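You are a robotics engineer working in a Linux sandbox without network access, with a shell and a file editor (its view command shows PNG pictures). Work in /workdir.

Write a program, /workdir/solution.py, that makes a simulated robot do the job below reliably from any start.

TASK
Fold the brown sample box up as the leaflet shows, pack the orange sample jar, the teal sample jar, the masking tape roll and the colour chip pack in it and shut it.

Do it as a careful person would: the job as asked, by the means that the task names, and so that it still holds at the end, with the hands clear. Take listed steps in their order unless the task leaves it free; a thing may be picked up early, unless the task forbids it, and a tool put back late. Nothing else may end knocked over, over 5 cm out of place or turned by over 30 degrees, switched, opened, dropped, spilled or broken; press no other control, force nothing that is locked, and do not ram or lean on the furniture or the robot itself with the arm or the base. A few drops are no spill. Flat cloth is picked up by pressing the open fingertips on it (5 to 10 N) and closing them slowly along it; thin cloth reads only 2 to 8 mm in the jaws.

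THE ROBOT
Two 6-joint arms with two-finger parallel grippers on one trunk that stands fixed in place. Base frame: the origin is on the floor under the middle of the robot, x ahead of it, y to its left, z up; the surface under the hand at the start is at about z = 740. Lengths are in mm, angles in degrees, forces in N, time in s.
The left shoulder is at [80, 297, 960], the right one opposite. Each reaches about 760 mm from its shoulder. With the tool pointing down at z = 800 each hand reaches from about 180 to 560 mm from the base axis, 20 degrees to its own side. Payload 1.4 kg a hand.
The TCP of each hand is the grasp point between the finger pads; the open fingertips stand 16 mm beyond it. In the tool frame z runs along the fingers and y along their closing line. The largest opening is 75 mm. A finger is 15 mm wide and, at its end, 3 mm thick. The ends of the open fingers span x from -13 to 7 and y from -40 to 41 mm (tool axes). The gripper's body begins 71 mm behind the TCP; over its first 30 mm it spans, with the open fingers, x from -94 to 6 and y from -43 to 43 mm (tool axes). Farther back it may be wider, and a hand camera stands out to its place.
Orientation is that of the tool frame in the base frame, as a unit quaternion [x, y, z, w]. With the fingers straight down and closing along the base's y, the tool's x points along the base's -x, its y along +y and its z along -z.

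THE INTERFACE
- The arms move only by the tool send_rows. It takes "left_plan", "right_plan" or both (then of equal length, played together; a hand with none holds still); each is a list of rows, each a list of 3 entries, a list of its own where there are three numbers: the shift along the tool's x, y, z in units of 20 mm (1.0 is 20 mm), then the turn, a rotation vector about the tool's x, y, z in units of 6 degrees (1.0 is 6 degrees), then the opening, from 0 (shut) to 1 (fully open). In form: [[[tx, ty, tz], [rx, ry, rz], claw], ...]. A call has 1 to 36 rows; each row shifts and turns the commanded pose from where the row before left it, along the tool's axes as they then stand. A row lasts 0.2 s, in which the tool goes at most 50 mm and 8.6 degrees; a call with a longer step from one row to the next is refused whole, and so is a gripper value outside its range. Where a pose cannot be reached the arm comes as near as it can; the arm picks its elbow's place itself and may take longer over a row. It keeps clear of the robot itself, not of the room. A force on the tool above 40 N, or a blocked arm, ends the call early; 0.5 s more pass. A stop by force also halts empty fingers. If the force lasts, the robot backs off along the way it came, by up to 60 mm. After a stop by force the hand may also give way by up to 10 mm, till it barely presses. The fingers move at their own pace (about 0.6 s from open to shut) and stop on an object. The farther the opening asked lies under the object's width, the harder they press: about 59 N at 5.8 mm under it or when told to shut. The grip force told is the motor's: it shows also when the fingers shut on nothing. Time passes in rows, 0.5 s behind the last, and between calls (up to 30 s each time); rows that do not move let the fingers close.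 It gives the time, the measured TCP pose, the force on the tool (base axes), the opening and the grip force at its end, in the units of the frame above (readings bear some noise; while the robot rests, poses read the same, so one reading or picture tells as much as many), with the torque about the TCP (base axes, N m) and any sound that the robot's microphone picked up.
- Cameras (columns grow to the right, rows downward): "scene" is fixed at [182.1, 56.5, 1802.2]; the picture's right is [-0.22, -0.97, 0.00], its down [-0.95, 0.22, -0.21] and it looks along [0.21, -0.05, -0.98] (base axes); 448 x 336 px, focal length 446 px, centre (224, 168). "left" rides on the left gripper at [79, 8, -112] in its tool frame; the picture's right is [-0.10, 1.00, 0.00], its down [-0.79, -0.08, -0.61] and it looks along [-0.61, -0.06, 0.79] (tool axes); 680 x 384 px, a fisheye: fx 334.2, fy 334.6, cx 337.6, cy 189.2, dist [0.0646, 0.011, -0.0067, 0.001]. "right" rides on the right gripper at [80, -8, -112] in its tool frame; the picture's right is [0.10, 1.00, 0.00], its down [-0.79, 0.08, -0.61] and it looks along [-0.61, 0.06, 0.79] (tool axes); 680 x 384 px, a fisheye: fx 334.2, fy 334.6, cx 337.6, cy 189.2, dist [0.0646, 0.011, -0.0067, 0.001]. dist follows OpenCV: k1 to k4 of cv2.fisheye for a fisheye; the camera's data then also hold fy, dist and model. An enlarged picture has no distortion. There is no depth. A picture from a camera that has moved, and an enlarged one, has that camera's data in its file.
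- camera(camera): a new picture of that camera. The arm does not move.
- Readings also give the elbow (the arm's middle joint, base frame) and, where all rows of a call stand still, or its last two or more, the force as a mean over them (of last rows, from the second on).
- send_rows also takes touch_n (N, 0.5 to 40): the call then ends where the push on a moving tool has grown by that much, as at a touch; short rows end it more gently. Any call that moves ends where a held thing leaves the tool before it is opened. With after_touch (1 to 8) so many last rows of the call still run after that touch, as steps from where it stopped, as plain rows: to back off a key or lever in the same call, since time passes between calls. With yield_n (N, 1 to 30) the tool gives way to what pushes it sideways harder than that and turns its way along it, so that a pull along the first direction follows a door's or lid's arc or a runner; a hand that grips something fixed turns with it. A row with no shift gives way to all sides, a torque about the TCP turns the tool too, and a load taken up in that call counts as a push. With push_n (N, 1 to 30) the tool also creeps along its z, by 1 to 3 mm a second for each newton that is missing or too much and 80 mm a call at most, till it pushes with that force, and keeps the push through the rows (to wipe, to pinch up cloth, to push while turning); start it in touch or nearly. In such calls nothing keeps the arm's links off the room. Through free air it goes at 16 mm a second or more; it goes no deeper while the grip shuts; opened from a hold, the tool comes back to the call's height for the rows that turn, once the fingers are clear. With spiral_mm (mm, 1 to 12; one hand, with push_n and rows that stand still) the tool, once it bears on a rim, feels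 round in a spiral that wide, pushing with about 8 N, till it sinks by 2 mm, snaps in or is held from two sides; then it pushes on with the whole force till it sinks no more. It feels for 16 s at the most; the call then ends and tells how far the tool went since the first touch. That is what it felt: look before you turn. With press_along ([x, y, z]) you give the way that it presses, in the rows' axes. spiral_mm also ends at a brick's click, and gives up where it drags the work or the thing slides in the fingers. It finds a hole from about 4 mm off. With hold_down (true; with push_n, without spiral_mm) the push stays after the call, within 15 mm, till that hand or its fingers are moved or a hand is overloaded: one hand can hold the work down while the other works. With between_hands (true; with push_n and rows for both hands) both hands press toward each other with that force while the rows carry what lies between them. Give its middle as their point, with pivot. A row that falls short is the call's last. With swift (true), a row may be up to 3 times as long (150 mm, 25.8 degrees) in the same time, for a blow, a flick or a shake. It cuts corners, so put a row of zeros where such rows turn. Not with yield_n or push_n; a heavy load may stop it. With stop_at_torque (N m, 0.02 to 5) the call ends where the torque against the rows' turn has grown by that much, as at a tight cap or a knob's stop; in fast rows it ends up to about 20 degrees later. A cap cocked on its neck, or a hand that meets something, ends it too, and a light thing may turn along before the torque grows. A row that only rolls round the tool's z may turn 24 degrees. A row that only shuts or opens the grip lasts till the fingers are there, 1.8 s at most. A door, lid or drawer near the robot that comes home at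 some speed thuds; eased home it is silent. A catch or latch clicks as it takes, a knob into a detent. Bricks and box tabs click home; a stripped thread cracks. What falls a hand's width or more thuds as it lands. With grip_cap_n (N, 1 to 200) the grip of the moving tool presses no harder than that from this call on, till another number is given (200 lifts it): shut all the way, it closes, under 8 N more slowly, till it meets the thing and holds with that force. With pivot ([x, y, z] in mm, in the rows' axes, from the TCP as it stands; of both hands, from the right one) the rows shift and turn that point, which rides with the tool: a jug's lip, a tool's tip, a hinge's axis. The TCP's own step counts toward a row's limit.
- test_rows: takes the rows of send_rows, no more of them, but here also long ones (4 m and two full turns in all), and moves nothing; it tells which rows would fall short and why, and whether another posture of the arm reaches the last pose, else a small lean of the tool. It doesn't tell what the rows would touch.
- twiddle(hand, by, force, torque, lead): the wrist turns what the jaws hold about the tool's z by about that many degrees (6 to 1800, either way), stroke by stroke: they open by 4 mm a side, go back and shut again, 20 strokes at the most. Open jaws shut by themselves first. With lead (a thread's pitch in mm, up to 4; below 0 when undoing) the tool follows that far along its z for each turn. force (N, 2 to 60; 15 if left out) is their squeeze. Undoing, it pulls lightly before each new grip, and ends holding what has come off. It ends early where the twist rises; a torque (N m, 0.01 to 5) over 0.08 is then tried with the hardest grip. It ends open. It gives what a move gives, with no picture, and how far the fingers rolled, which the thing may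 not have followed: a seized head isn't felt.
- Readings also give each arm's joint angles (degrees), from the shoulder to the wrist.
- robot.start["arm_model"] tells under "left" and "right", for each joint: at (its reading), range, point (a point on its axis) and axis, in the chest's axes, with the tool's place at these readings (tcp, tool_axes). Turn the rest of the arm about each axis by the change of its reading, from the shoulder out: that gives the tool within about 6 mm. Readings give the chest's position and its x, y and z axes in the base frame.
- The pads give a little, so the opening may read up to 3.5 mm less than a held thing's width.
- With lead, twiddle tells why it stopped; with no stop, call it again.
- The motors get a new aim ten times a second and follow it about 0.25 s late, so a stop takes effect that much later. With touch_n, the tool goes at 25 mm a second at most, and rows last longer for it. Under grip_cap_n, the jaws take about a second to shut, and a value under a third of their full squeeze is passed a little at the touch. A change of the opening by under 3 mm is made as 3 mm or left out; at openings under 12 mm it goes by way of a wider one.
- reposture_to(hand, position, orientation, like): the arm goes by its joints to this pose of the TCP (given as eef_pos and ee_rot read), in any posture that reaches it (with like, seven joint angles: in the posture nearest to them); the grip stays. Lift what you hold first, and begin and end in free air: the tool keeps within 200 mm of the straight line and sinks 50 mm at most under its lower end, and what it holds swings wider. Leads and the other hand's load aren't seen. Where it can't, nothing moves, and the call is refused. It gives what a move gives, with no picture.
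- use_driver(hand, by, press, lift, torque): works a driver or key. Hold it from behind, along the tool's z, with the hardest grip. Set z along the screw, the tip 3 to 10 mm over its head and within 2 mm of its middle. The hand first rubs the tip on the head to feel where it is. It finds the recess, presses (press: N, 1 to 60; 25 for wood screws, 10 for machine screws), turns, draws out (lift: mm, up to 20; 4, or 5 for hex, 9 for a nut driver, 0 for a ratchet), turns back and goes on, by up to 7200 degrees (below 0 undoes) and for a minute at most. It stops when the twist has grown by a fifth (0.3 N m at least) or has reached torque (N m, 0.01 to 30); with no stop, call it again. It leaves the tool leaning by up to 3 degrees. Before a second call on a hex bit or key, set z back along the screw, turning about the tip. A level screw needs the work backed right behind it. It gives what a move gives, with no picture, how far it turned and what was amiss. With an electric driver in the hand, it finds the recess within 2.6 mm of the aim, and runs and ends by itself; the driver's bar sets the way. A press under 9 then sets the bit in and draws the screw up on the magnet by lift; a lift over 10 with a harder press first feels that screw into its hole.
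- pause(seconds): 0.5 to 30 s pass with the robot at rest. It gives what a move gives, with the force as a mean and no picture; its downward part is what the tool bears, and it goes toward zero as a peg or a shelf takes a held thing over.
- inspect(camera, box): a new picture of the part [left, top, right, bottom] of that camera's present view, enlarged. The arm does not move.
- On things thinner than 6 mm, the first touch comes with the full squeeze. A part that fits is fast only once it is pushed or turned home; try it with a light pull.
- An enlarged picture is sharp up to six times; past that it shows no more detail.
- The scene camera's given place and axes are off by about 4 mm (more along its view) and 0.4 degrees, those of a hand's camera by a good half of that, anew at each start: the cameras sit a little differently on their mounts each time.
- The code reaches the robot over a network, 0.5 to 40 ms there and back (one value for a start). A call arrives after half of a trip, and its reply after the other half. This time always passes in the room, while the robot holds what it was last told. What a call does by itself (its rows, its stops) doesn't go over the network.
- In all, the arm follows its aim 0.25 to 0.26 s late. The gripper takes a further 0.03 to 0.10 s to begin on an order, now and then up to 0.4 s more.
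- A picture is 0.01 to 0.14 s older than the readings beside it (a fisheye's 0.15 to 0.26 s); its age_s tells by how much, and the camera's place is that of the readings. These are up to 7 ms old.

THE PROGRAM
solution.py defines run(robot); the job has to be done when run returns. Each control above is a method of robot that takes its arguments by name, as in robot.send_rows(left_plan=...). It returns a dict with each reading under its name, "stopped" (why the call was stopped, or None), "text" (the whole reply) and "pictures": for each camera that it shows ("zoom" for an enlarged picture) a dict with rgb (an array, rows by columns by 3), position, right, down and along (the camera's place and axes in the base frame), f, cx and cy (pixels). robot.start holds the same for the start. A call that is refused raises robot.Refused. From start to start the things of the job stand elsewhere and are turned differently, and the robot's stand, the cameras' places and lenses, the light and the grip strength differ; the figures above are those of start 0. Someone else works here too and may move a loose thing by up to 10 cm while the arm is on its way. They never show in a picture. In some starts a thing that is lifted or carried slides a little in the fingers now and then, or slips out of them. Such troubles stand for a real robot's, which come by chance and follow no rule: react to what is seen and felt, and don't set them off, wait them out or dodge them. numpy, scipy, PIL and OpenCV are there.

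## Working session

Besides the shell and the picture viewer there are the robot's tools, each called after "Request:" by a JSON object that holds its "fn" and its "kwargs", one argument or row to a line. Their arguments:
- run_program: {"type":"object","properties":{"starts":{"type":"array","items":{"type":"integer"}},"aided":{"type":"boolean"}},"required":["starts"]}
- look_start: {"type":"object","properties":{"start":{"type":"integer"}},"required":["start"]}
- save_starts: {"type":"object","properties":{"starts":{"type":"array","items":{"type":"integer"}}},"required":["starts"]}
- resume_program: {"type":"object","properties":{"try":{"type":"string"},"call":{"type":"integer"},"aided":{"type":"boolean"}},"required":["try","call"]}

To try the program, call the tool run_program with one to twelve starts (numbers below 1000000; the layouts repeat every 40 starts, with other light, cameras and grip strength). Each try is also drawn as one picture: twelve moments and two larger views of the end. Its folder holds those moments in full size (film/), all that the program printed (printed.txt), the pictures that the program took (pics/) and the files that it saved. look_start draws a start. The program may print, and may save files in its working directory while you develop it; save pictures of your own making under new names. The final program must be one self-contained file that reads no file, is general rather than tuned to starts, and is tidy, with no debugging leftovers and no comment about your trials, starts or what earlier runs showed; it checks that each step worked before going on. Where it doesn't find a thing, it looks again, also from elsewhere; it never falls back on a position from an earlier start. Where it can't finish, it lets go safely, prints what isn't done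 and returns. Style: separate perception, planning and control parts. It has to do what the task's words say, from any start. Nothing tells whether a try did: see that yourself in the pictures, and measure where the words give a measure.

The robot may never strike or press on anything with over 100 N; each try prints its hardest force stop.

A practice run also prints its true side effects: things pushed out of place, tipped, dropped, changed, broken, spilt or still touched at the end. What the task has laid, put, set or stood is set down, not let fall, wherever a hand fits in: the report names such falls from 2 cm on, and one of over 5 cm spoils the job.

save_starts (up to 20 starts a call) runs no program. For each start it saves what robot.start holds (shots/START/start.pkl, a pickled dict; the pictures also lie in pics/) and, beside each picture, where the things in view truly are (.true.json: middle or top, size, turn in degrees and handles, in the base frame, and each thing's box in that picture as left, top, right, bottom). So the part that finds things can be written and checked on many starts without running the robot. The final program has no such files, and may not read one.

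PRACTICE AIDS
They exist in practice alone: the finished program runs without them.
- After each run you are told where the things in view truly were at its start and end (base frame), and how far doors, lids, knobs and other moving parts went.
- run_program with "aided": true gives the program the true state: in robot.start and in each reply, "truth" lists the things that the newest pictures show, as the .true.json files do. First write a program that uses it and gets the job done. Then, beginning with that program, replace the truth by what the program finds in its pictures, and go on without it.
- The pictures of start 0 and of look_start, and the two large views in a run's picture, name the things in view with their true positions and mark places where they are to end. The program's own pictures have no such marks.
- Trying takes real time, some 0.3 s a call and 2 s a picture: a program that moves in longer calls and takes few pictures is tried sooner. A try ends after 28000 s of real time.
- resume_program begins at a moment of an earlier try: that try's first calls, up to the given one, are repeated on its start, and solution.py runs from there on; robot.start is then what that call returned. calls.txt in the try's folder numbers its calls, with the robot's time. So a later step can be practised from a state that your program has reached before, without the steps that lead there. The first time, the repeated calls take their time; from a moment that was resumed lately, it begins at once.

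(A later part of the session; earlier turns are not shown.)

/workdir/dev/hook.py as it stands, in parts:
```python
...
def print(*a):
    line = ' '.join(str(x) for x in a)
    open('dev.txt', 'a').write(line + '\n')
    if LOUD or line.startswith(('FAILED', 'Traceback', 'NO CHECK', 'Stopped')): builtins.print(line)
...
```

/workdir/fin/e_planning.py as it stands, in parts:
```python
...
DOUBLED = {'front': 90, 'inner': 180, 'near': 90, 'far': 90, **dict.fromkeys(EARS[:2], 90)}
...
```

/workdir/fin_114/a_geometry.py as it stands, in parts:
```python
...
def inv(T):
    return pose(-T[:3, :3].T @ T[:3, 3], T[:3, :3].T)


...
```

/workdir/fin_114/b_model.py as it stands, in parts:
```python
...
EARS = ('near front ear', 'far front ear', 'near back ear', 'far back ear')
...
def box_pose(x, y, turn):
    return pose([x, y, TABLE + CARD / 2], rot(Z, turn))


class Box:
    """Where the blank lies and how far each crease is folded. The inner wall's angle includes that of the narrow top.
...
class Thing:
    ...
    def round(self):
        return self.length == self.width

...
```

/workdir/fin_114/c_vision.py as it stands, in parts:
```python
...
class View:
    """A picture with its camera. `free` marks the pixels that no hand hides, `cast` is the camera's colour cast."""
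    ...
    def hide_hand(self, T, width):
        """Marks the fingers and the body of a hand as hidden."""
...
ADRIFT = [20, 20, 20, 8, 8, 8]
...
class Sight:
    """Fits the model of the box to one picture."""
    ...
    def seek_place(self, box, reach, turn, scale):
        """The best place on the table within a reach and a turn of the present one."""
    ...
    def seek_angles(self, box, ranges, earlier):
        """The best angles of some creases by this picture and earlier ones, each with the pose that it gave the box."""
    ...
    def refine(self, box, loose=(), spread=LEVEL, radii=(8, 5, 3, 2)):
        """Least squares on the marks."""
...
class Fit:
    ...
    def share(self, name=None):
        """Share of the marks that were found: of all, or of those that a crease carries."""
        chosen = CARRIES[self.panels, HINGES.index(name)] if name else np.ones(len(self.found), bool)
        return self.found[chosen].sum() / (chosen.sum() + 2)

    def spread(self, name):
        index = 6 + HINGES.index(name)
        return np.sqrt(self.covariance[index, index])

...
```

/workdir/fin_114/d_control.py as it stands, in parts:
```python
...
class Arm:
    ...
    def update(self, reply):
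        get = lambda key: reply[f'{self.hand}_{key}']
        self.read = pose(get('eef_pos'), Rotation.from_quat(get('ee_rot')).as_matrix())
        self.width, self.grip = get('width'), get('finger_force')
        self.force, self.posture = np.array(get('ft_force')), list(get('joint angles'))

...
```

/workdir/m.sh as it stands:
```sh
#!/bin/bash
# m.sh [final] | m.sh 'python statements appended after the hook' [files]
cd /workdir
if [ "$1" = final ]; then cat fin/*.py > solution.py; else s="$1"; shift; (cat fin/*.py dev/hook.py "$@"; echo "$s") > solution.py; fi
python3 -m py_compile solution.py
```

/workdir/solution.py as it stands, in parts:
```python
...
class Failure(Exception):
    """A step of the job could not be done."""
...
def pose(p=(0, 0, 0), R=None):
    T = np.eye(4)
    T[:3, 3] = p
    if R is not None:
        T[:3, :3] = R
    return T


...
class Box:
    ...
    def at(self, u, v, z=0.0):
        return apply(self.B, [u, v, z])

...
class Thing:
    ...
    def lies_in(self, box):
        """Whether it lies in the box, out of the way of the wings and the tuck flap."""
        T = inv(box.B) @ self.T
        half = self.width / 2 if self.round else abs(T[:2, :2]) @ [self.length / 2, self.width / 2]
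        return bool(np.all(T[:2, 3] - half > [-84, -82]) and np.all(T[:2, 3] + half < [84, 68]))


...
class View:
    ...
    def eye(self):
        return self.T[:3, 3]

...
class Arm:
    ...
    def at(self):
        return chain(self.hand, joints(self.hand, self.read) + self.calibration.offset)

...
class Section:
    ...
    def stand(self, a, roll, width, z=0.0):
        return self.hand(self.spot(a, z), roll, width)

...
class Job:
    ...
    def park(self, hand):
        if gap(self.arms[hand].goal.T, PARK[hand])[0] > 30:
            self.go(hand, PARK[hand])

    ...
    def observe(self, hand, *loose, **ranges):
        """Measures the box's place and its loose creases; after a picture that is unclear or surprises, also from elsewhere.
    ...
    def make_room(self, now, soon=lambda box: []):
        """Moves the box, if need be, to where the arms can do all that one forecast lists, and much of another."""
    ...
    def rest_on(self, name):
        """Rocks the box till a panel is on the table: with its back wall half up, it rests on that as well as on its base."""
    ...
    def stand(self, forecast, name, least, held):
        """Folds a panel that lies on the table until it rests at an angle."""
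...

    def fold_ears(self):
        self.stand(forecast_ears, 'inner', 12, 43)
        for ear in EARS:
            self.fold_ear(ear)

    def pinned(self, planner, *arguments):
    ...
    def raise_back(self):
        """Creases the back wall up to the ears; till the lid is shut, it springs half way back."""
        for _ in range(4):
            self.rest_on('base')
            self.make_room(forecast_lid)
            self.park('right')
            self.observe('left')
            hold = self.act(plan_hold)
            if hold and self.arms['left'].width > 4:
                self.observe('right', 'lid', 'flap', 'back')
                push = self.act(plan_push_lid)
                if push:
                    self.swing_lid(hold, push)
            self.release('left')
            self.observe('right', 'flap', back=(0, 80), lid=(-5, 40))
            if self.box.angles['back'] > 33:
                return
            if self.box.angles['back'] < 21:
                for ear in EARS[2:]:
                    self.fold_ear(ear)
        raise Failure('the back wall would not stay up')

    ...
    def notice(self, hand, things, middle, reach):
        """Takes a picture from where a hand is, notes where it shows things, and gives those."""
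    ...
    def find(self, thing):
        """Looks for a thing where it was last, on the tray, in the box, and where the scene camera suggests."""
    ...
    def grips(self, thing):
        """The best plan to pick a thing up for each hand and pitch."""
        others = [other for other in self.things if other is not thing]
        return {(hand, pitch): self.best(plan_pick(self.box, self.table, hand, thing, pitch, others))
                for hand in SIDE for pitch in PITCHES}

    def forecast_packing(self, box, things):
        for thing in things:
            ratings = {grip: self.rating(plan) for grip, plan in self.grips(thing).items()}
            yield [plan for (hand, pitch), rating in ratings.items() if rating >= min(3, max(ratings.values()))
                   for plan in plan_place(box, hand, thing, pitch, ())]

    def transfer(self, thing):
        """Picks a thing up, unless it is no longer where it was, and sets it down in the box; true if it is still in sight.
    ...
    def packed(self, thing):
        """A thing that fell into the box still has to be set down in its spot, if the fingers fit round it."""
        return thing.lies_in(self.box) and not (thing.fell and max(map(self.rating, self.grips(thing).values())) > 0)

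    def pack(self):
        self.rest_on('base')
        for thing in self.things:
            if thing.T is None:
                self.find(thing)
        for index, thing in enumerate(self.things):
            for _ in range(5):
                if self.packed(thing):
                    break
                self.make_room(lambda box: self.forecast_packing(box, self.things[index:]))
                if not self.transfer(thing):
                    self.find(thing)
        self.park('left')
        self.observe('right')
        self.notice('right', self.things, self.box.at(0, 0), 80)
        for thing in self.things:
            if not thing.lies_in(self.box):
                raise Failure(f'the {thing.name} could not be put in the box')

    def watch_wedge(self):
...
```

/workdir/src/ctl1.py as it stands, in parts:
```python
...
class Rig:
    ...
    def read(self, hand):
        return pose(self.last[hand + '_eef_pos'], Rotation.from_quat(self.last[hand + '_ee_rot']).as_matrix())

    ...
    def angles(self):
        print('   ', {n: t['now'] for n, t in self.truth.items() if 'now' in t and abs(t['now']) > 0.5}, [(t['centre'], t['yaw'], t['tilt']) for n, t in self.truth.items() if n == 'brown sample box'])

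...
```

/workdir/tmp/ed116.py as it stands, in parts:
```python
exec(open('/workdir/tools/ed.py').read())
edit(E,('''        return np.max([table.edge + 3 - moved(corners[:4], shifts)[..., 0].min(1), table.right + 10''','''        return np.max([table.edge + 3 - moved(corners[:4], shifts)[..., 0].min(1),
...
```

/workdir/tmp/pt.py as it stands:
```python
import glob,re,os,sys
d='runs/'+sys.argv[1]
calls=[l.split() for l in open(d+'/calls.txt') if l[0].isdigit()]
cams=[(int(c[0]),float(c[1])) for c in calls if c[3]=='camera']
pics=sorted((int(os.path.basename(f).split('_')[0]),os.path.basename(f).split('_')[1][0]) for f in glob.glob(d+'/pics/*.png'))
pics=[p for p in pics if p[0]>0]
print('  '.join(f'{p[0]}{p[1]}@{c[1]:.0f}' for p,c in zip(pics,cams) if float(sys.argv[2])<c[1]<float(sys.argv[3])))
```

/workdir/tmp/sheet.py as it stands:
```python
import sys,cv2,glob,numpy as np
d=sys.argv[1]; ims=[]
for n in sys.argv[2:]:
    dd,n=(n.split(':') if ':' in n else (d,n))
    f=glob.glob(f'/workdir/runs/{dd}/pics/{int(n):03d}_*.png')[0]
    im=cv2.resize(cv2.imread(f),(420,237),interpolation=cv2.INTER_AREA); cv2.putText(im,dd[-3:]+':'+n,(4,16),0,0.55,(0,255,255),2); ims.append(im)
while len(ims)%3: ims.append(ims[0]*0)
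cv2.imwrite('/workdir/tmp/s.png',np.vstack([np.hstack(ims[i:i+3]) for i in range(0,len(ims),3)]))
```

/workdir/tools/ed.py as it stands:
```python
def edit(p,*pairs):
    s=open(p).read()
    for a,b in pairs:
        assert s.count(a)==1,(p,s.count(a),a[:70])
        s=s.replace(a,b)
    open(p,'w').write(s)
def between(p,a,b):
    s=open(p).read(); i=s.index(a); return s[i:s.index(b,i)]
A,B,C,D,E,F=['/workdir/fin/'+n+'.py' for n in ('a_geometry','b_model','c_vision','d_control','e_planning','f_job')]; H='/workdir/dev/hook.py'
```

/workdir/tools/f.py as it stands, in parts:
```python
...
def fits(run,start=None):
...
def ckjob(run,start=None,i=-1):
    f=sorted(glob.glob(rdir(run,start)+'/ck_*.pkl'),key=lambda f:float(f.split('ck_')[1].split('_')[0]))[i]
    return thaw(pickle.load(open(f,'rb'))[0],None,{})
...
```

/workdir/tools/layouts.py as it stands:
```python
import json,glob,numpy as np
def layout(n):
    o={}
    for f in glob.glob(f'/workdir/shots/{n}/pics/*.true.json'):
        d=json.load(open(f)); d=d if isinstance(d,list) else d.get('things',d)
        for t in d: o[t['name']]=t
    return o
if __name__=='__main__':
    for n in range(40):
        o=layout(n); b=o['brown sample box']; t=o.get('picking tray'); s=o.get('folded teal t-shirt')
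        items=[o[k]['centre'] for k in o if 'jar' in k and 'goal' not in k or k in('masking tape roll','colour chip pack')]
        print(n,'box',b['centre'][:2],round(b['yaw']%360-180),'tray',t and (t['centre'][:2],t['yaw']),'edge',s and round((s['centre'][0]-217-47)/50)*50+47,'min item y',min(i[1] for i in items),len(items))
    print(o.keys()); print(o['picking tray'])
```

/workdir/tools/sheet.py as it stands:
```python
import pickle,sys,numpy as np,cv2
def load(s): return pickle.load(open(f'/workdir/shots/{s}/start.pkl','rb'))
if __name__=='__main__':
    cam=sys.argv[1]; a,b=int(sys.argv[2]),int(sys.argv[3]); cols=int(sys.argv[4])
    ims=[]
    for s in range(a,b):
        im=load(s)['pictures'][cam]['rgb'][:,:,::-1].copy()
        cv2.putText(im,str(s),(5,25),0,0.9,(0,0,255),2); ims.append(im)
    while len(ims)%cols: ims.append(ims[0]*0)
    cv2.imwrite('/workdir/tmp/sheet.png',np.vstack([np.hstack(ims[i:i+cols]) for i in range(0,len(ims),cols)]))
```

View /workdir/tmp/s1.png

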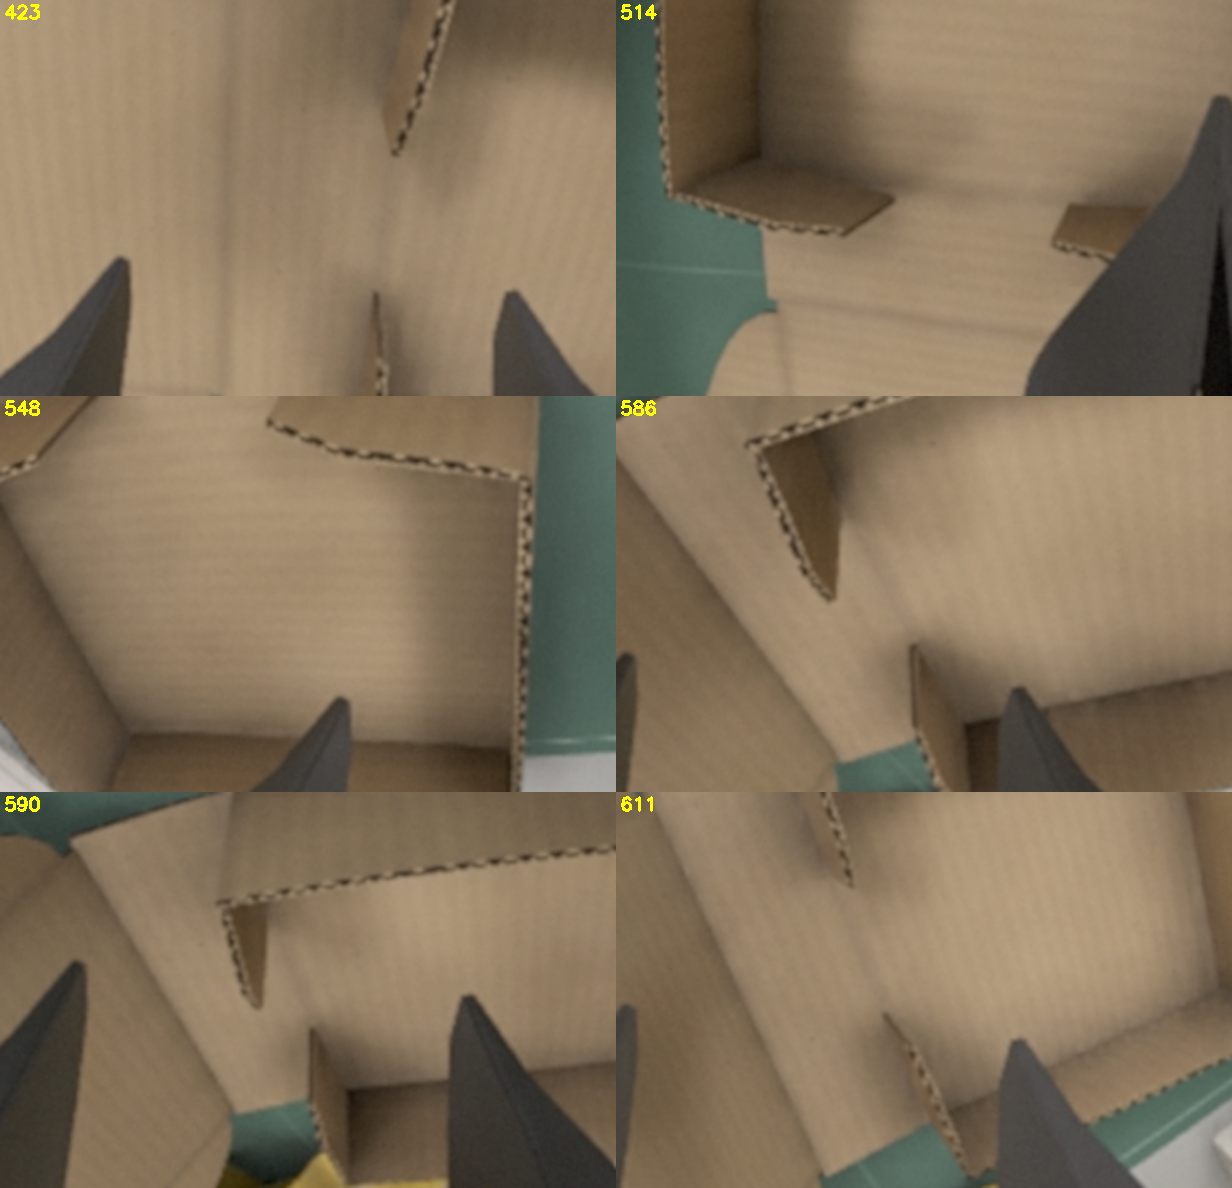

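```bash
cd /workdir; cat > tmp/g6.py <<'X'
exec(open('tools/f.py').read())
def view(run,n):
    f=glob.glob(f'runs/{run}/pics/{n:03d}_*.png')[0]; p=json.load(open(f[:-4]+'.json')); p['rgb']=cv2.imread(f)[...,::-1].copy(); return View(p)
M=ckjob('111','start474',0).arms['right'].calibration.given
up=dict(near=90,far=89,inner=19,**dict.fromkeys(EARS,86))
for n in (343,362,366,385,388,391,406,423,457,471,534,548,564):
    v=view('114_start497',n); v.hide_hand(v.T@inv(M),75); s=Sight(v)
    a=dict(up)
    if n<420: a['far back ear']=-13
    if n>450: a['front']=50
    if n>520: a.update(DOUBLED)
    b=s.seek_place(s.seek_place(Box(box_pose(390,-150,0),a),110,30,12),25,6,6)
    L=list(EARS)+['near','far','front','inner']
    f=s.refine(b,L,ADRIFT,(24,16,10,6,4,3,2)); f=s.refine(s.seek_angles(f.box,{'near back ear':(-30,100)},()),L,ADRIFT)
    print(n,'%.2f'%f.share(),np.array(f.box.place).round(),' '.join('%s %.1f(%.2f)'%(k,f.box.angles[k],f.share(k)) for k in ('near back ear','far back ear','near')))
X
cat > tmp/g7.py <<'X'
exec(open('tools/f.py').read())
for d in sorted(glob.glob('runs/11[01]_*')):
    F=[f for f in fits(d[5:8],d[9:]) if f['kind']=='locate']
    o=''
    for e in EARS[2:]:
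        a=[f for f in F if e in f['args'][2]][-1]; o+=' | %.1f/%.1f'%(a['fit'].box.angles[e],a['truth'][1].get(e,np.nan))
        G=[f for f in F if f['args'][0].angles['front']>85 and f['args'][0].angles['inner']>170 and f['args'][0].angles['back']<15]
        o+=' later true %.1f seen'%G[-1]['truth'][1][e]
        for g in G:
            f=Sight(g['view']).refine(g['fit'].box,EARS[2:]); o+=' %.0f'%f.box.angles[e]+'?'*int(f.spread(e)>3 or f.share(e)<0.5)
    print(d[-3:],o)
X
(python3 tmp/g6.py > tmp/g6.txt &  python3 tmp/g7.py > tmp/g7.txt; wait); cat tmp/g6.txt tmp/g7.txt; python3 tmp/sheet.py 114_start531 766 774 789 803 825 1012 1027 1033 1048
```

```text
343 0.88 [ 347. -170.    9.] near back ear 2.0(0.00) far back ear -14.5(0.93) near 88.5(0.93)
362 0.91 [ 331. -175.   11.] near back ear -15.6(0.78) far back ear -13.7(0.75) near 89.2(0.88)
366 0.94 [ 333. -176.   11.] near back ear -14.6(0.94) far back ear -14.0(0.82) near 87.7(0.94)
385 0.89 [ 326. -174.   18.] near back ear 82.8(0.72) far back ear -14.3(0.93) near 88.3(0.83)
388 0.92 [ 321. -173.   18.] near back ear 89.8(0.75) far back ear -13.3(0.93) near 88.6(0.90)
391 0.91 [ 321. -172.   18.] near back ear 90.3(0.75) far back ear -13.3(0.93) near 88.6(0.87)
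406 0.93 [ 327. -170.    4.] near back ear 82.9(0.76) far back ear -14.6(0.93) near 89.2(0.91)
423 0.93 [ 317. -170.    3.] near back ear 82.3(0.89) far back ear 85.9(0.83) near 89.5(0.92)
457 0.93 [ 311. -172.    3.] near back ear -6.1(0.67) far back ear 89.7(0.90) near 87.9(0.79)
471 0.87 [ 406. -166.   -6.] near back ear 81.5(0.80) far back ear 85.7(0.72) near 88.9(0.85)
534 0.85 [ 405. -168.   -6.] near back ear 81.7(0.90) far back ear 88.3(0.87) near 89.0(0.88)
548 0.91 [ 416. -148.  -11.] near back ear 81.4(0.62) far back ear 85.3(0.85) near 89.5(0.85)
564 0.94 [ 415. -152.  -11.] near back ear 83.2(0.90) far back ear 86.0(0.00) near 88.2(0.95)
401  | 86.6/87.2 later true 86.7 seen 85 86 85 87 | 85.5/85.5 later true 85.2 seen 86 84 86? 85
405  | 88.3/87.5 later true 87.1 seen 86 86 86 88 | 86.7/87.3 later true 87.0 seen 89 86 87? 87?
409  | 88.0/87.6 later true 87.2 seen 86 86 86 88 | 85.8/87.0 later true 86.6 seen 88 85 86? 86?
412  | 88.5/87.6 later true 87.3 seen 86 86 87 88 | 87.2/86.9 later true 86.6 seen 88 85 87? 87?
414  | 87.0/87.2 later true 86.9 seen 86 85 85 88 | 86.4/87.3 later true 87.0 seen 88 86 87 86?
416  | 88.9/87.8 later true 87.4 seen 86 86 86 89 | 87.1/87.8 later true 87.5 seen 88 87 88 88
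420  | 85.2/85.7 later true 85.4 seen 84 84 84 84 | 85.6/85.6 later true 85.3 seen 86 84 86 90?
424  | 86.4/86.7 later true 86.4 seen 87 85 85 87 | 86.3/86.0 later true 85.7 seen 87 85 86? 86?
427  | 85.9/85.9 later true 85.5 seen 84 84 85 86 | 86.8/86.6 later true 86.1 seen 88 85 87? 86?
431  | 88.0/87.0 later true 86.7 seen 86 86 86 88 | 86.7/87.6 later true 87.3 seen 88 86 88 88
435  | 90.6/90.3 later true 89.8 seen 90 88 89 91 | 87.4/87.1 later true 86.6 seen 87 85 87? 87
439  | 87.3/87.7 later true 87.4 seen 88 86 86 88 | 86.2/85.8 later true 85.8 seen 86 84 86? 86?
440  | 87.7/86.6 later true 86.1 seen 85 85 86 87 | 86.4/87.2 later true 86.7 seen 87 86 87 87
442  | 88.2/87.7 later true 87.3 seen 87 86 87 88 | 85.9/86.8 later true 86.6 seen 88 85 87 86?
444  | 87.6/86.7 later true 86.4 seen 86 86 85 87 | 86.6/87.6 later true 87.3 seen 88 86 87 87?
446  | 87.3/87.4 later true 87.1 seen 86 85 87 88 | 86.6/87.9 later true 87.6 seen 88 86 88 87?
448  | 88.2/88.3 later true 87.4 seen 87 86 87 88 | 88.1/87.7 later true 87.3 seen 95 86 88 87?
453  | 88.8/87.7 later true 87.4 seen 86 87 86 89 | 87.5/88.0 later true 87.7 seen 89 87 88 89
455  | 89.6/89.8 later true 89.4 seen 90 89 88 90 | 87.5/87.1 later true 86.8 seen 88 87 87? 87?
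458  | 85.5/84.5 later true 84.4 seen 83 83 83 86 | 87.1/86.8 later true 86.4 seen 87 85 87 87
465  | 87.4/87.4 later true 87.1 seen 86 86 85 88 | 86.6/87.8 later true 87.5 seen 88 86 87? 88
466  | 87.3/87.3 later true 87.0 seen 86 86 86 88 | 87.5/87.2 later true 86.9 seen 88 86 87? 87
474  | 87.6/87.9 later true 87.6 seen 87 87 87 88 | 86.0/85.7 later true 85.4 seen 87 85 86? 86
476  | 85.0/85.4 later true 85.1 seen 83 85 84 84 85 86 | 89.8/89.4 later true 89.0 seen 90 90? 90? 88 89 89?
```

View /workdir/tmp/s.png

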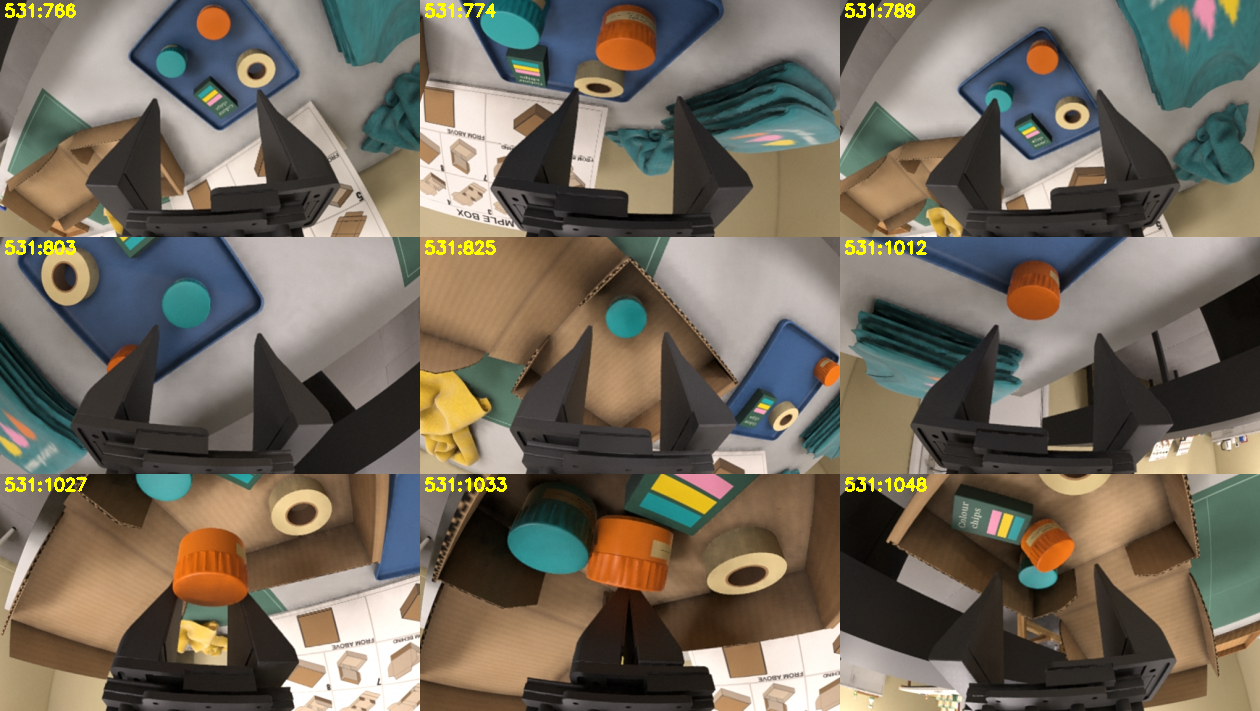

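```bash
cd /workdir; python3 tmp/pt.py 114_start491 700 2600; grep -c reposture runs/114_start491/calls.txt
```

```text
370r@723  373r@728  376r@736  390r@756  397l@771  403r@786  411l@799  426r@834  429r@842  444r@860  448r@867  461r@884  465l@896  469r@910  479l@924  502r@957  542r@1015  545r@1020  548r@1026  559r@1041  563l@1053  567r@1066  574l@1078  597r@1110  616r@1142  619r@1148  632r@1165  636l@1178  639l@1182  650r@1194  653r@1200  668r@1246  672r@1252  685r@1271  688r@1278  703r@1305  706r@1311  710r@1320  726r@1340  729r@1346  743r@1372  746r@1378  763r@1414  766r@1426  778r@1443  781r@1449  796r@1476  799r@1488  813r@1507  816r@1525  833r@1546  836r@1560  849r@1577  852r@1582  869r@1618  872r@1623  876r@1627  879r@1635  889r@1648  892r@1655  905r@1674  908r@1687  928r@1726  931r@1740  944r@1773  947r@1778  961r@1803  965r@1808  983r@1840  986r@1847  1002r@1867  1007l@1880  1012r@1909  1016l@1921  1020r@1946  1023r@1970  1037r@1989  1041r@2012  1053r@2028  1057l@2058  1060l@2077  1070l@2093  1080l@2103  1085r@2137  1096r@2152  1099r@2165  1102r@2178  1113r@2194  1122r@2204  1125r@2215  1140r@2236  1151r@2246  1154r@2253  1157r@2260  1171r@2281  1181r@2292  1184r@2301  1186r@2302  1189r@2310  1203r@2330  1207l@2343  1216r@2355  1230l@2373  1233l@2376  1236l@2380  1239l@2383  1251r@2427  1254r@2436  1263r@2464  1266r@2476  1270r@2492
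14
```

```bash
cd /workdir; python3 tmp/sheet.py 114_start491 542 703 743 763 778 796 813 833 869 905 928 961
```

```text
(no output)
```

View /workdir/tmp/s.png

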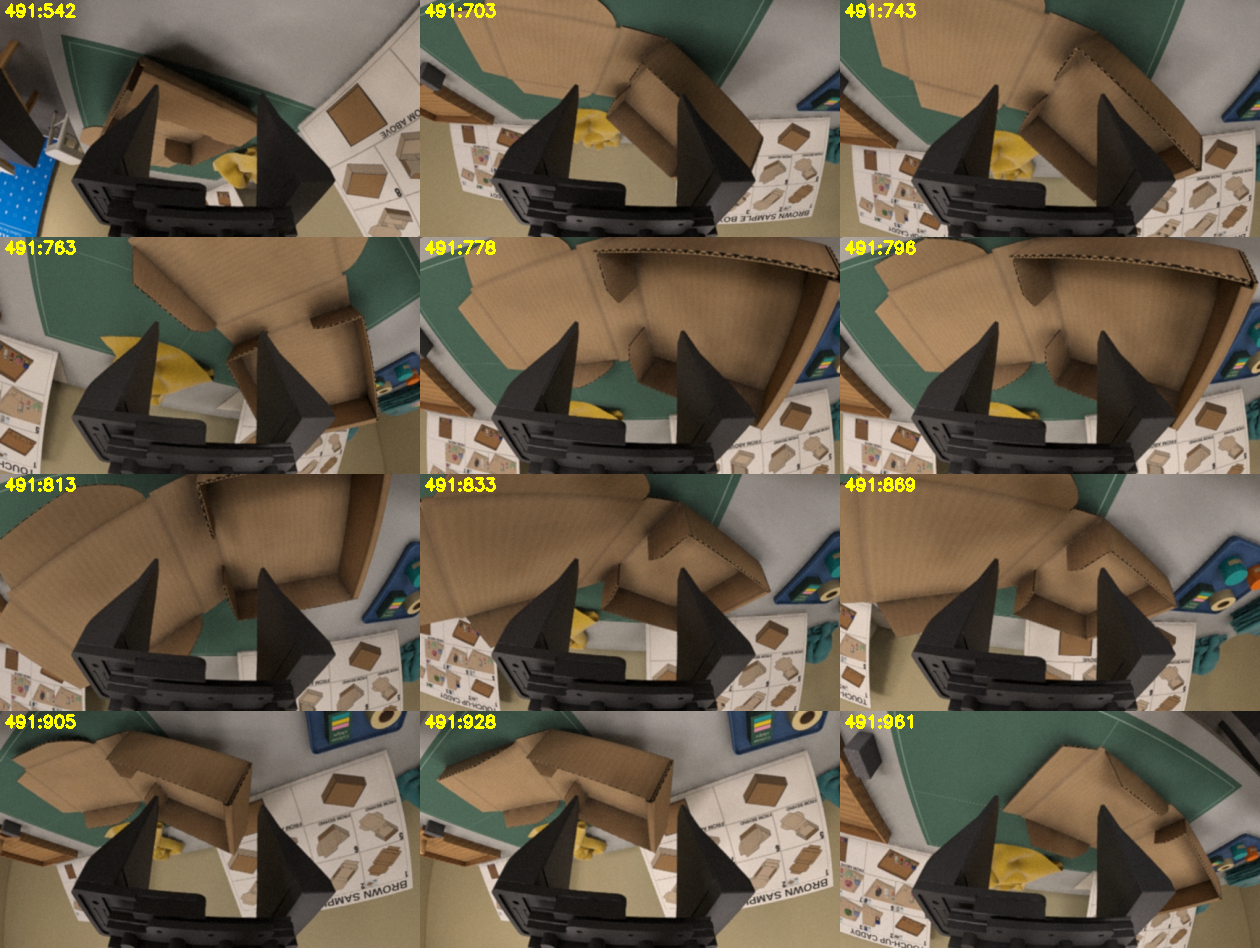

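```bash
cd /workdir; cat > tmp/ed117.py <<'X'
exec(open('/workdir/tools/ed.py').read())
edit(F,('''    def fold_ears(self):
        self.stand(forecast_ears, 'inner', 12, 43)
        for ear in EARS:
''','''    def fold_ears(self):
        """The inner wall is creased first, so that a finger can get under it later. The back ears are checked twice."""
        self.stand(forecast_ears, 'inner', 12, 43)
        for ear in EARS + EARS[2:]:
'''),
('''        for _ in range(4):
            self.rest_on('base')
            self.make_room(forecast_lid)
''','''        for _ in range(4):
            if self.box.angles['lid'] > 40:
                raise Failure("the lid's crease folded instead of the back wall's")
            self.rest_on('base')
            self.make_room(forecast_lid)
'''),
('''        """A thing that fell into the box still has to be set down in its spot, if the fingers fit round it."""
        return thing.lies_in(self.box) and not (thing.fell and max(map(self.rating, self.grips(thing).values())) > 0)

    def pack(self):
        self.rest_on('base')
        for thing in self.things:
            if thing.T is None:
                self.find(thing)
        for index, thing in enumerate(self.things):
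            for _ in range(5):
                if self.packed(thing):
                    break
                self.make_room(lambda box: self.forecast_packing(box, self.things[index:]))
                if not self.transfer(thing):
                    self.find(thing)
        self.park('left')
        self.observe('right')
        self.notice('right', self.things, self.box.at(0, 0), 80)
        for thing in self.things:
            if not thing.lies_in(self.box):
                raise Failure(f'the {thing.name} could not be put in the box')
''','''        """A thing that fell into the box still has to be set down in its spot, if the fingers can get hold of it."""
        movable = thing.fell and len(thing.missed) < 3 and max(map(self.rating, self.grips(thing).values())) > 0
        return thing.lies_in(self.box) and not movable

    def stow(self, thing):
        waiting = self.things[self.things.index(thing):]
        for _ in range(5):
            if self.packed(thing):
                return
            self.make_room(lambda box: self.forecast_packing(box, waiting))
            if not self.transfer(thing):
                self.find(thing)

    def pack(self):
        self.rest_on('base')
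        for thing in self.things:
            if thing.T is None:
                self.find(thing)
        for _ in range(2):
            for thing in self.things:
                self.stow(thing)
            self.park('left')
            self.observe('right')
            self.notice('right', self.things, self.box.at(0, 0), 80)
            astray = [thing.name for thing in self.things if not thing.lies_in(self.box)]
            if not astray:
                return
        raise Failure('the ' + ' and the '.join(astray) + ' could not be put in the box, clear of the lid')
'''))
X
python3 tmp/ed117.py; ./m.sh final; python3 -c "import solution"; python3 - <<'E'
exec(open('/workdir/tools/f.py').read())
job=ckjob('111','start474',-2)
for t in job.things: t.missed=[]
job.park=job.observe=job.notice=lambda *a,**k:None
print([t.lies_in(job.box) for t in job.things], job.pack())
job.things[3].T=pose([0,200,0])@job.things[3].T; job.things[0].fell=True; n=[]
def tr(t): n.append(t.name[0]); t.missed.append(np.eye(4)); return True
job.transfer=tr; job.make_room=lambda f: None
try: job.pack()
except Failure as e: print(e,''.join(n))
E
grep -h "see.* back .* lid " runs/11[01]_*/dev.txt | grep -E "back [0-9]+/3[0-9]\??( |$)" | grep -oE "lid -?[0-9]+/" | tr -d 'lid /' | sort -n | uniq -c | tail -8; cp solution.py solution_115.py; rm -rf fin_115; cp -r fin fin_115
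```

```text
[True, True, True, True] None
the colour chip pack could not be put in the box, clear of the lid ooocccccccccc
      7 -2
     95 -1
     85 -0
     66 0
     40 1
     19 2
      7 3
      2 4
```

Request:
{"fn": "run_program", "kwargs": {
  "starts": [612,613,614,615,616,617,618,619,620,621,622,623]
}}

```text
start 612: the program ran to its end; ended at 1875 s after 922 calls; force stops 0; side effects: none; picture: runs/115_start612/film.png
truly, at the start (base frame, mm): brown sample box middle [488.0, -213.0, 741.0], turned -175.0 degrees; orange sample jar middle [493.0, 196.0, 759.0], turned -91.0 degrees; brown sample box inside top [488.0, -214.0, 743.0], turned -175.0 degrees; teal sample jar middle [491.0, 120.0, 759.0], turned -91.0 degrees; masking tape roll middle [582.0, 193.0, 753.0], turned 179.0 degrees; colour chip pack middle [581.0, 117.0, 753.0], turned -91.0 degrees; brown sample box right front ear middle [360.0, -112.0, 741.0], turned to -0.0 degrees (shut 90.0, open 0.0); brown sample box right side middle [370.0, -224.0, 741.0], turned to 0.0 degrees (shut 90.0, open 0.0); brown sample box front wall middle [477.0, -100.0, 741.0], turned to -0.0 degrees (shut 90.0, open 0.0); brown sample box wall top middle [475.0, -70.0, 741.0], turned to -0.0 degrees (shut 90.0, open 0.0); brown sample box inner wall middle [472.0, -41.0, 741.0], turned to -0.0 degrees (shut 90.0, open 0.0); brown sample box right back ear middle [381.0, -336.0, 741.0], turned to 0.0 degrees (shut 90.0, open 0.0); brown sample box back wall middle [498.0, -325.0, 741.0], turned to -0.0 degrees (shut 90.0, open 0.0); folded teal t-shirt middle [564.0, 378.0, 792.0], turned -90.0 degrees; folded teal t-shirt middle [577.0, 377.0, 771.0], turned -89.0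 degrees; brown sample box left front ear middle [595.0, -90.0, 741.0], turned to -0.0 degrees (shut 90.0, open 0.0)
truly, at the end (base frame, mm): brown sample box middle [500.0, -119.0, 741.0], turned 169.0 degrees; orange sample jar middle [506.0, -165.0, 758.0], turned -142.0 degrees; brown sample box inside top [500.0, -120.0, 743.0], turned 169.0 degrees; teal sample jar middle [448.0, -156.0, 758.0], turned -81.0 degrees; masking tape roll middle [546.0, -96.0, 752.0], turned 148.0 degrees; colour chip pack middle [470.0, -83.0, 752.0], turned -78.0 degrees; mini roller sleeve middle [417.0, -721.0, 770.0], turned 180.0 degrees; folded teal t-shirt middle [564.0, 378.0, 792.0], turned -90.0 degrees; stencil brush middle [417.0, -779.0, 781.0], turned 180.0 degrees; folded teal t-shirt middle [577.0, 377.0, 771.0], turned -89.0 degrees; sanding block middle [507.0, -675.0, 758.0], turned -90.0 degrees; folded teal t-shirt middle [568.0, 380.0, 750.0], turned -91.0 degrees; brown sample box right back ear middle [423.0, -189.0, 768.0], turned to 89.5 degrees (shut 90.0, open 0.0)
truly, parts that move: brown sample box right front ear turns from 90 (shut) to 0 (open) degrees: -0 at the start, -25.3 to 147.3 on the way, 89.6 at the end; brown sample box right side turns from 90 (shut) to 0 (open) degrees: 0 at the start, 0 to 147 on the way, 89.7 at the end; brown sample box front wall turns from 90 (shut) to 0 (open) degrees: -0 at the start, -0.2 to 90.6 on the way, 89.5 at the end; brown sample box wall top turns from 90 (shut) to 0 (open) degrees: -0 at the start, -1.2 to 89.6 on the way, 86.1 at the end; brown sample box inner wall turns from 90 (shut) to 0 (open) degrees: -0 at the start, -0 to 120.2 on the way, 93.4 at the end; brown sample box right back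 ear turns from 90 (shut) to 0 (open) degrees: 0 at the start, -25.6 to 146.7 on the way, 89.5 at the end; brown sample box back wall turns from 90 (shut) to 0 (open) degrees: -0 at the start, -0.4 to 90.5 on the way, 87.7 at the end; brown sample box left front ear turns from 90 (shut) to 0 (open) degrees: -0 at the start, -27.8 to 145.5 on the way, 89.6 at the end

start 613: the program ran to its end; ended at 1774 s after 879 calls; force stops 1, the hardest at 40 N; side effects: none; picture: runs/115_start613/film.png
truly, at the start (base frame, mm): brown sample box middle [294.0, -129.0, 741.0], turned -173.0 degrees; orange sample jar middle [310.0, 212.0, 759.0], turned -86.0 degrees; brown sample box inside top [294.0, -131.0, 743.0], turned -173.0 degrees; teal sample jar middle [315.0, 136.0, 759.0], turned -86.0 degrees; masking tape roll middle [400.0, 217.0, 753.0], turned -176.0 degrees; colour chip pack middle [405.0, 141.0, 753.0], turned -86.0 degrees; picking tray middle [360.0, 178.0, 747.0], turned -86.0 degrees; brown sample box front wall middle [280.0, -17.0, 741.0], turned to -0.0 degrees (shut 90.0, open 0.0); brown sample box right side middle [177.0, -144.0, 741.0], turned to 0.0 degrees (shut 90.0, open 0.0); brown sample box wall top middle [276.0, 13.0, 741.0], turned to -0.0 degrees (shut 90.0, open 0.0); brown sample box right front ear middle [163.0, -32.0, 741.0], turned to -0.0 degrees (shut 90.0, open 0.0); brown sample box inner wall middle [272.0, 42.0, 741.0], turned to -0.0 degrees (shut 90.0, open 0.0); brown sample box back wall middle [308.0, -242.0, 741.0], turned to -0.0 degrees (shut 90.0, open 0.0); brown sample box left side middle [411.0, -114.0, 741.0], turned to 0.0 degrees (shut 90.0, open 0.0); brown sample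 box left front ear middle [397.0, -3.0, 741.0], turned to -0.0 degrees (shut 90.0, open 0.0); brown sample box right back ear middle [191.0, -256.0, 741.0], turned to 0.0 degrees (shut 90.0, open 0.0)
truly, at the end (base frame, mm): brown sample box middle [464.0, -211.0, 741.0], turned 177.0 degrees; orange sample jar middle [463.0, -254.0, 758.0], turned -151.0 degrees; teal sample jar middle [413.0, -252.0, 758.0], turned 151.0 degrees; masking tape roll middle [507.0, -188.0, 752.0], turned 176.0 degrees; colour chip pack middle [432.0, -181.0, 752.0], turned 29.0 degrees; folded teal t-shirt middle [364.0, 428.0, 792.0], turned -90.0 degrees; folded teal t-shirt middle [377.0, 427.0, 771.0], turned -89.0 degrees; folded teal t-shirt middle [368.0, 430.0, 750.0], turned -91.0 degrees; sanding block middle [307.0, -625.0, 758.0], turned -90.0 degrees; mini roller sleeve middle [217.0, -671.0, 770.0], turned -180.0 degrees; stencil brush middle [217.0, -729.0, 781.0], turned -180.0 degrees; brown sample box right back ear middle [397.0, -290.0, 768.0], turned to 89.5 degrees (shut 90.0, open 0.0); brown sample box back wall middle [459.0, -298.0, 768.0], turned to 87.8 degrees (shut 90.0, open 0.0); picking tray middle [368.0, 178.0, 747.0], turned -89.0 degrees; pink tape roll middle [217.0, -796.0, 749.0], turned -180.0 degrees; brown sample box right lid wing middle [378.0, -210.0, 770.0], turned to 92.1 degrees (shut 90.0, open 0.0)
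truly, parts that move: brown sample box front wall turns from 90 (shut) to 0 (open) degrees: -0 at the start, -0.2 to 90.7 on the way, 89.5 at the end; brown sample box right side turns from 90 (shut) to 0 (open) degrees: 0 at the start, 0 to 149.8 on the way, 89.7 at the end; brown sample box wall top turns from 90 (shut) to 0 (open) degrees: -0 at the start, -0.3 to 90.3 on the way, 87.5 at the end; brown sample box right front ear turns from 90 (shut) to 0 (open) degrees: -0 at the start, -33.5 to 145.6 on the way, 89.6 at the end; brown sample box inner wall turns from 90 (shut) to 0 (open) degrees: -0 at the start, -0 to 110.6 on the way, 91.7 at the end; brown sample box back wall turns from 90 (shut) to 0 (open) degrees: -0 at the start, -0.7 to 90.5 on the way, 87.8 at the end; brown sample box left side turns from 90 (shut) to 0 (open) degrees: 0 at the start, 0 to 148.3 on the way, 89.7 at the end; brown sample box left front ear turns from 90 (shut) to 0 (open) degrees: -0 at the start, -28.1 to 143.7 on the way, 89.6 at the end

start 614: the program ran to its end; ended at 1807 s after 865 calls; force stops 1, the hardest at 40 N; side effects: none; picture: runs/115_start614/film.png
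truly, at the start (base frame, mm): brown sample box middle [449.0, -163.0, 741.0], turned -159.0 degrees; orange sample jar middle [467.0, 205.0, 759.0], turned -99.0 degrees; brown sample box inside top [450.0, -165.0, 743.0], turned -159.0 degrees; teal sample jar middle [455.0, 130.0, 759.0], turned -99.0 degrees; masking tape roll middle [556.0, 189.0, 753.0], turned 171.0 degrees; colour chip pack middle [544.0, 114.0, 753.0], turned -99.0 degrees; brown sample box right front ear middle [299.0, -101.0, 741.0], turned to -0.0 degrees (shut 90.0, open 0.0); brown sample box right side middle [339.0, -206.0, 741.0], turned to -0.0 degrees (shut 90.0, open 0.0); brown sample box front wall middle [408.0, -57.0, 741.0], turned to -0.0 degrees (shut 90.0, open 0.0); brown sample box wall top middle [398.0, -29.0, 741.0], turned to 0.0 degrees (shut 90.0, open 0.0); brown sample box inner wall middle [387.0, -2.0, 741.0], turned to 0.0 degrees (shut 90.0, open 0.0); brown sample box right back ear middle [380.0, -311.0, 741.0], turned to 0.0 degrees (shut 90.0, open 0.0); picking tray middle [509.0, 160.0, 747.0], turned -99.0 degrees; brown sample box back wall middle [490.0, -269.0, 741.0], turned to -0.0 degrees (shut 90.0, open 0.0); brown sample box left front ear middle [519.0, -15.0, 741.0], turned to -0.0 degrees (shut 90.0, open 0.0); brown sample box left side middle [559.0, -120.0, 741.0], turned to 0.0 degrees (shut 90.0, open 0.0)
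truly, at the end (base frame, mm): brown sample box middle [395.0, -113.0, 741.0], turned 178.0 degrees; orange sample jar middle [408.0, -157.0, 758.0], turned -100.0 degrees; teal sample jar middle [347.0, -155.0, 758.0], turned -61.0 degrees; masking tape roll middle [440.0, -86.0, 752.0], turned -151.0 degrees; colour chip pack middle [359.0, -91.0, 752.0], turned 168.0 degrees; folded teal t-shirt middle [464.0, 428.0, 792.0], turned -90.0 degrees; mini roller sleeve middle [317.0, -671.0, 770.0], turned 180.0 degrees; folded teal t-shirt middle [477.0, 427.0, 771.0], turned -89.0 degrees; stencil brush middle [317.0, -729.0, 781.0], turned 180.0 degrees; sanding block middle [407.0, -625.0, 758.0], turned -90.0 degrees; folded teal t-shirt middle [468.0, 430.0, 750.0], turned -91.0 degrees; pink tape roll middle [317.0, -796.0, 749.0], turned 180.0 degrees; brown sample box right back ear middle [330.0, -194.0, 768.0], turned to 89.5 degrees (shut 90.0, open 0.0); brown sample box back wall middle [392.0, -201.0, 768.0], turned to 87.7 degrees (shut 90.0, open 0.0); green tape roll middle [317.0, -879.0, 749.0], turned 180.0 degrees
truly, parts that move: brown sample box right front ear turns from 90 (shut) to 0 (open) degrees: -0 at the start, -55.4 to 143.8 on the way, 89.6 at the end; brown sample box right side turns from 90 (shut) to 0 (open) degrees: -0 at the start, -0 to 153.9 on the way, 89.7 at the end; brown sample box front wall turns from 90 (shut) to 0 (open) degrees: -0 at the start, -0.2 to 90.6 on the way, 89.5 at the end; brown sample box wall top turns from 90 (shut) to 0 (open) degrees: 0 at the start, -0.4 to 90.7 on the way, 87.7 at the end; brown sample box inner wall turns from 90 (shut) to 0 (open) degrees: 0 at the start, 0 to 114.3 on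 the way, 91.5 at the end; brown sample box right back ear turns from 90 (shut) to 0 (open) degrees: 0 at the start, -55.4 to 147.4 on the way, 89.5 at the end; brown sample box back wall turns from 90 (shut) to 0 (open) degrees: -0 at the start, -1.1 to 90.5 on the way, 87.7 at the end; brown sample box left front ear turns from 90 (shut) to 0 (open) degrees: -0 at the start, -27.8 to 145 on the way, 89.6 at the end

start 615: the program ran to its end; ended at 2076 s after 1007 calls; force stops 0; side effects: none; picture: runs/115_start615/film.png
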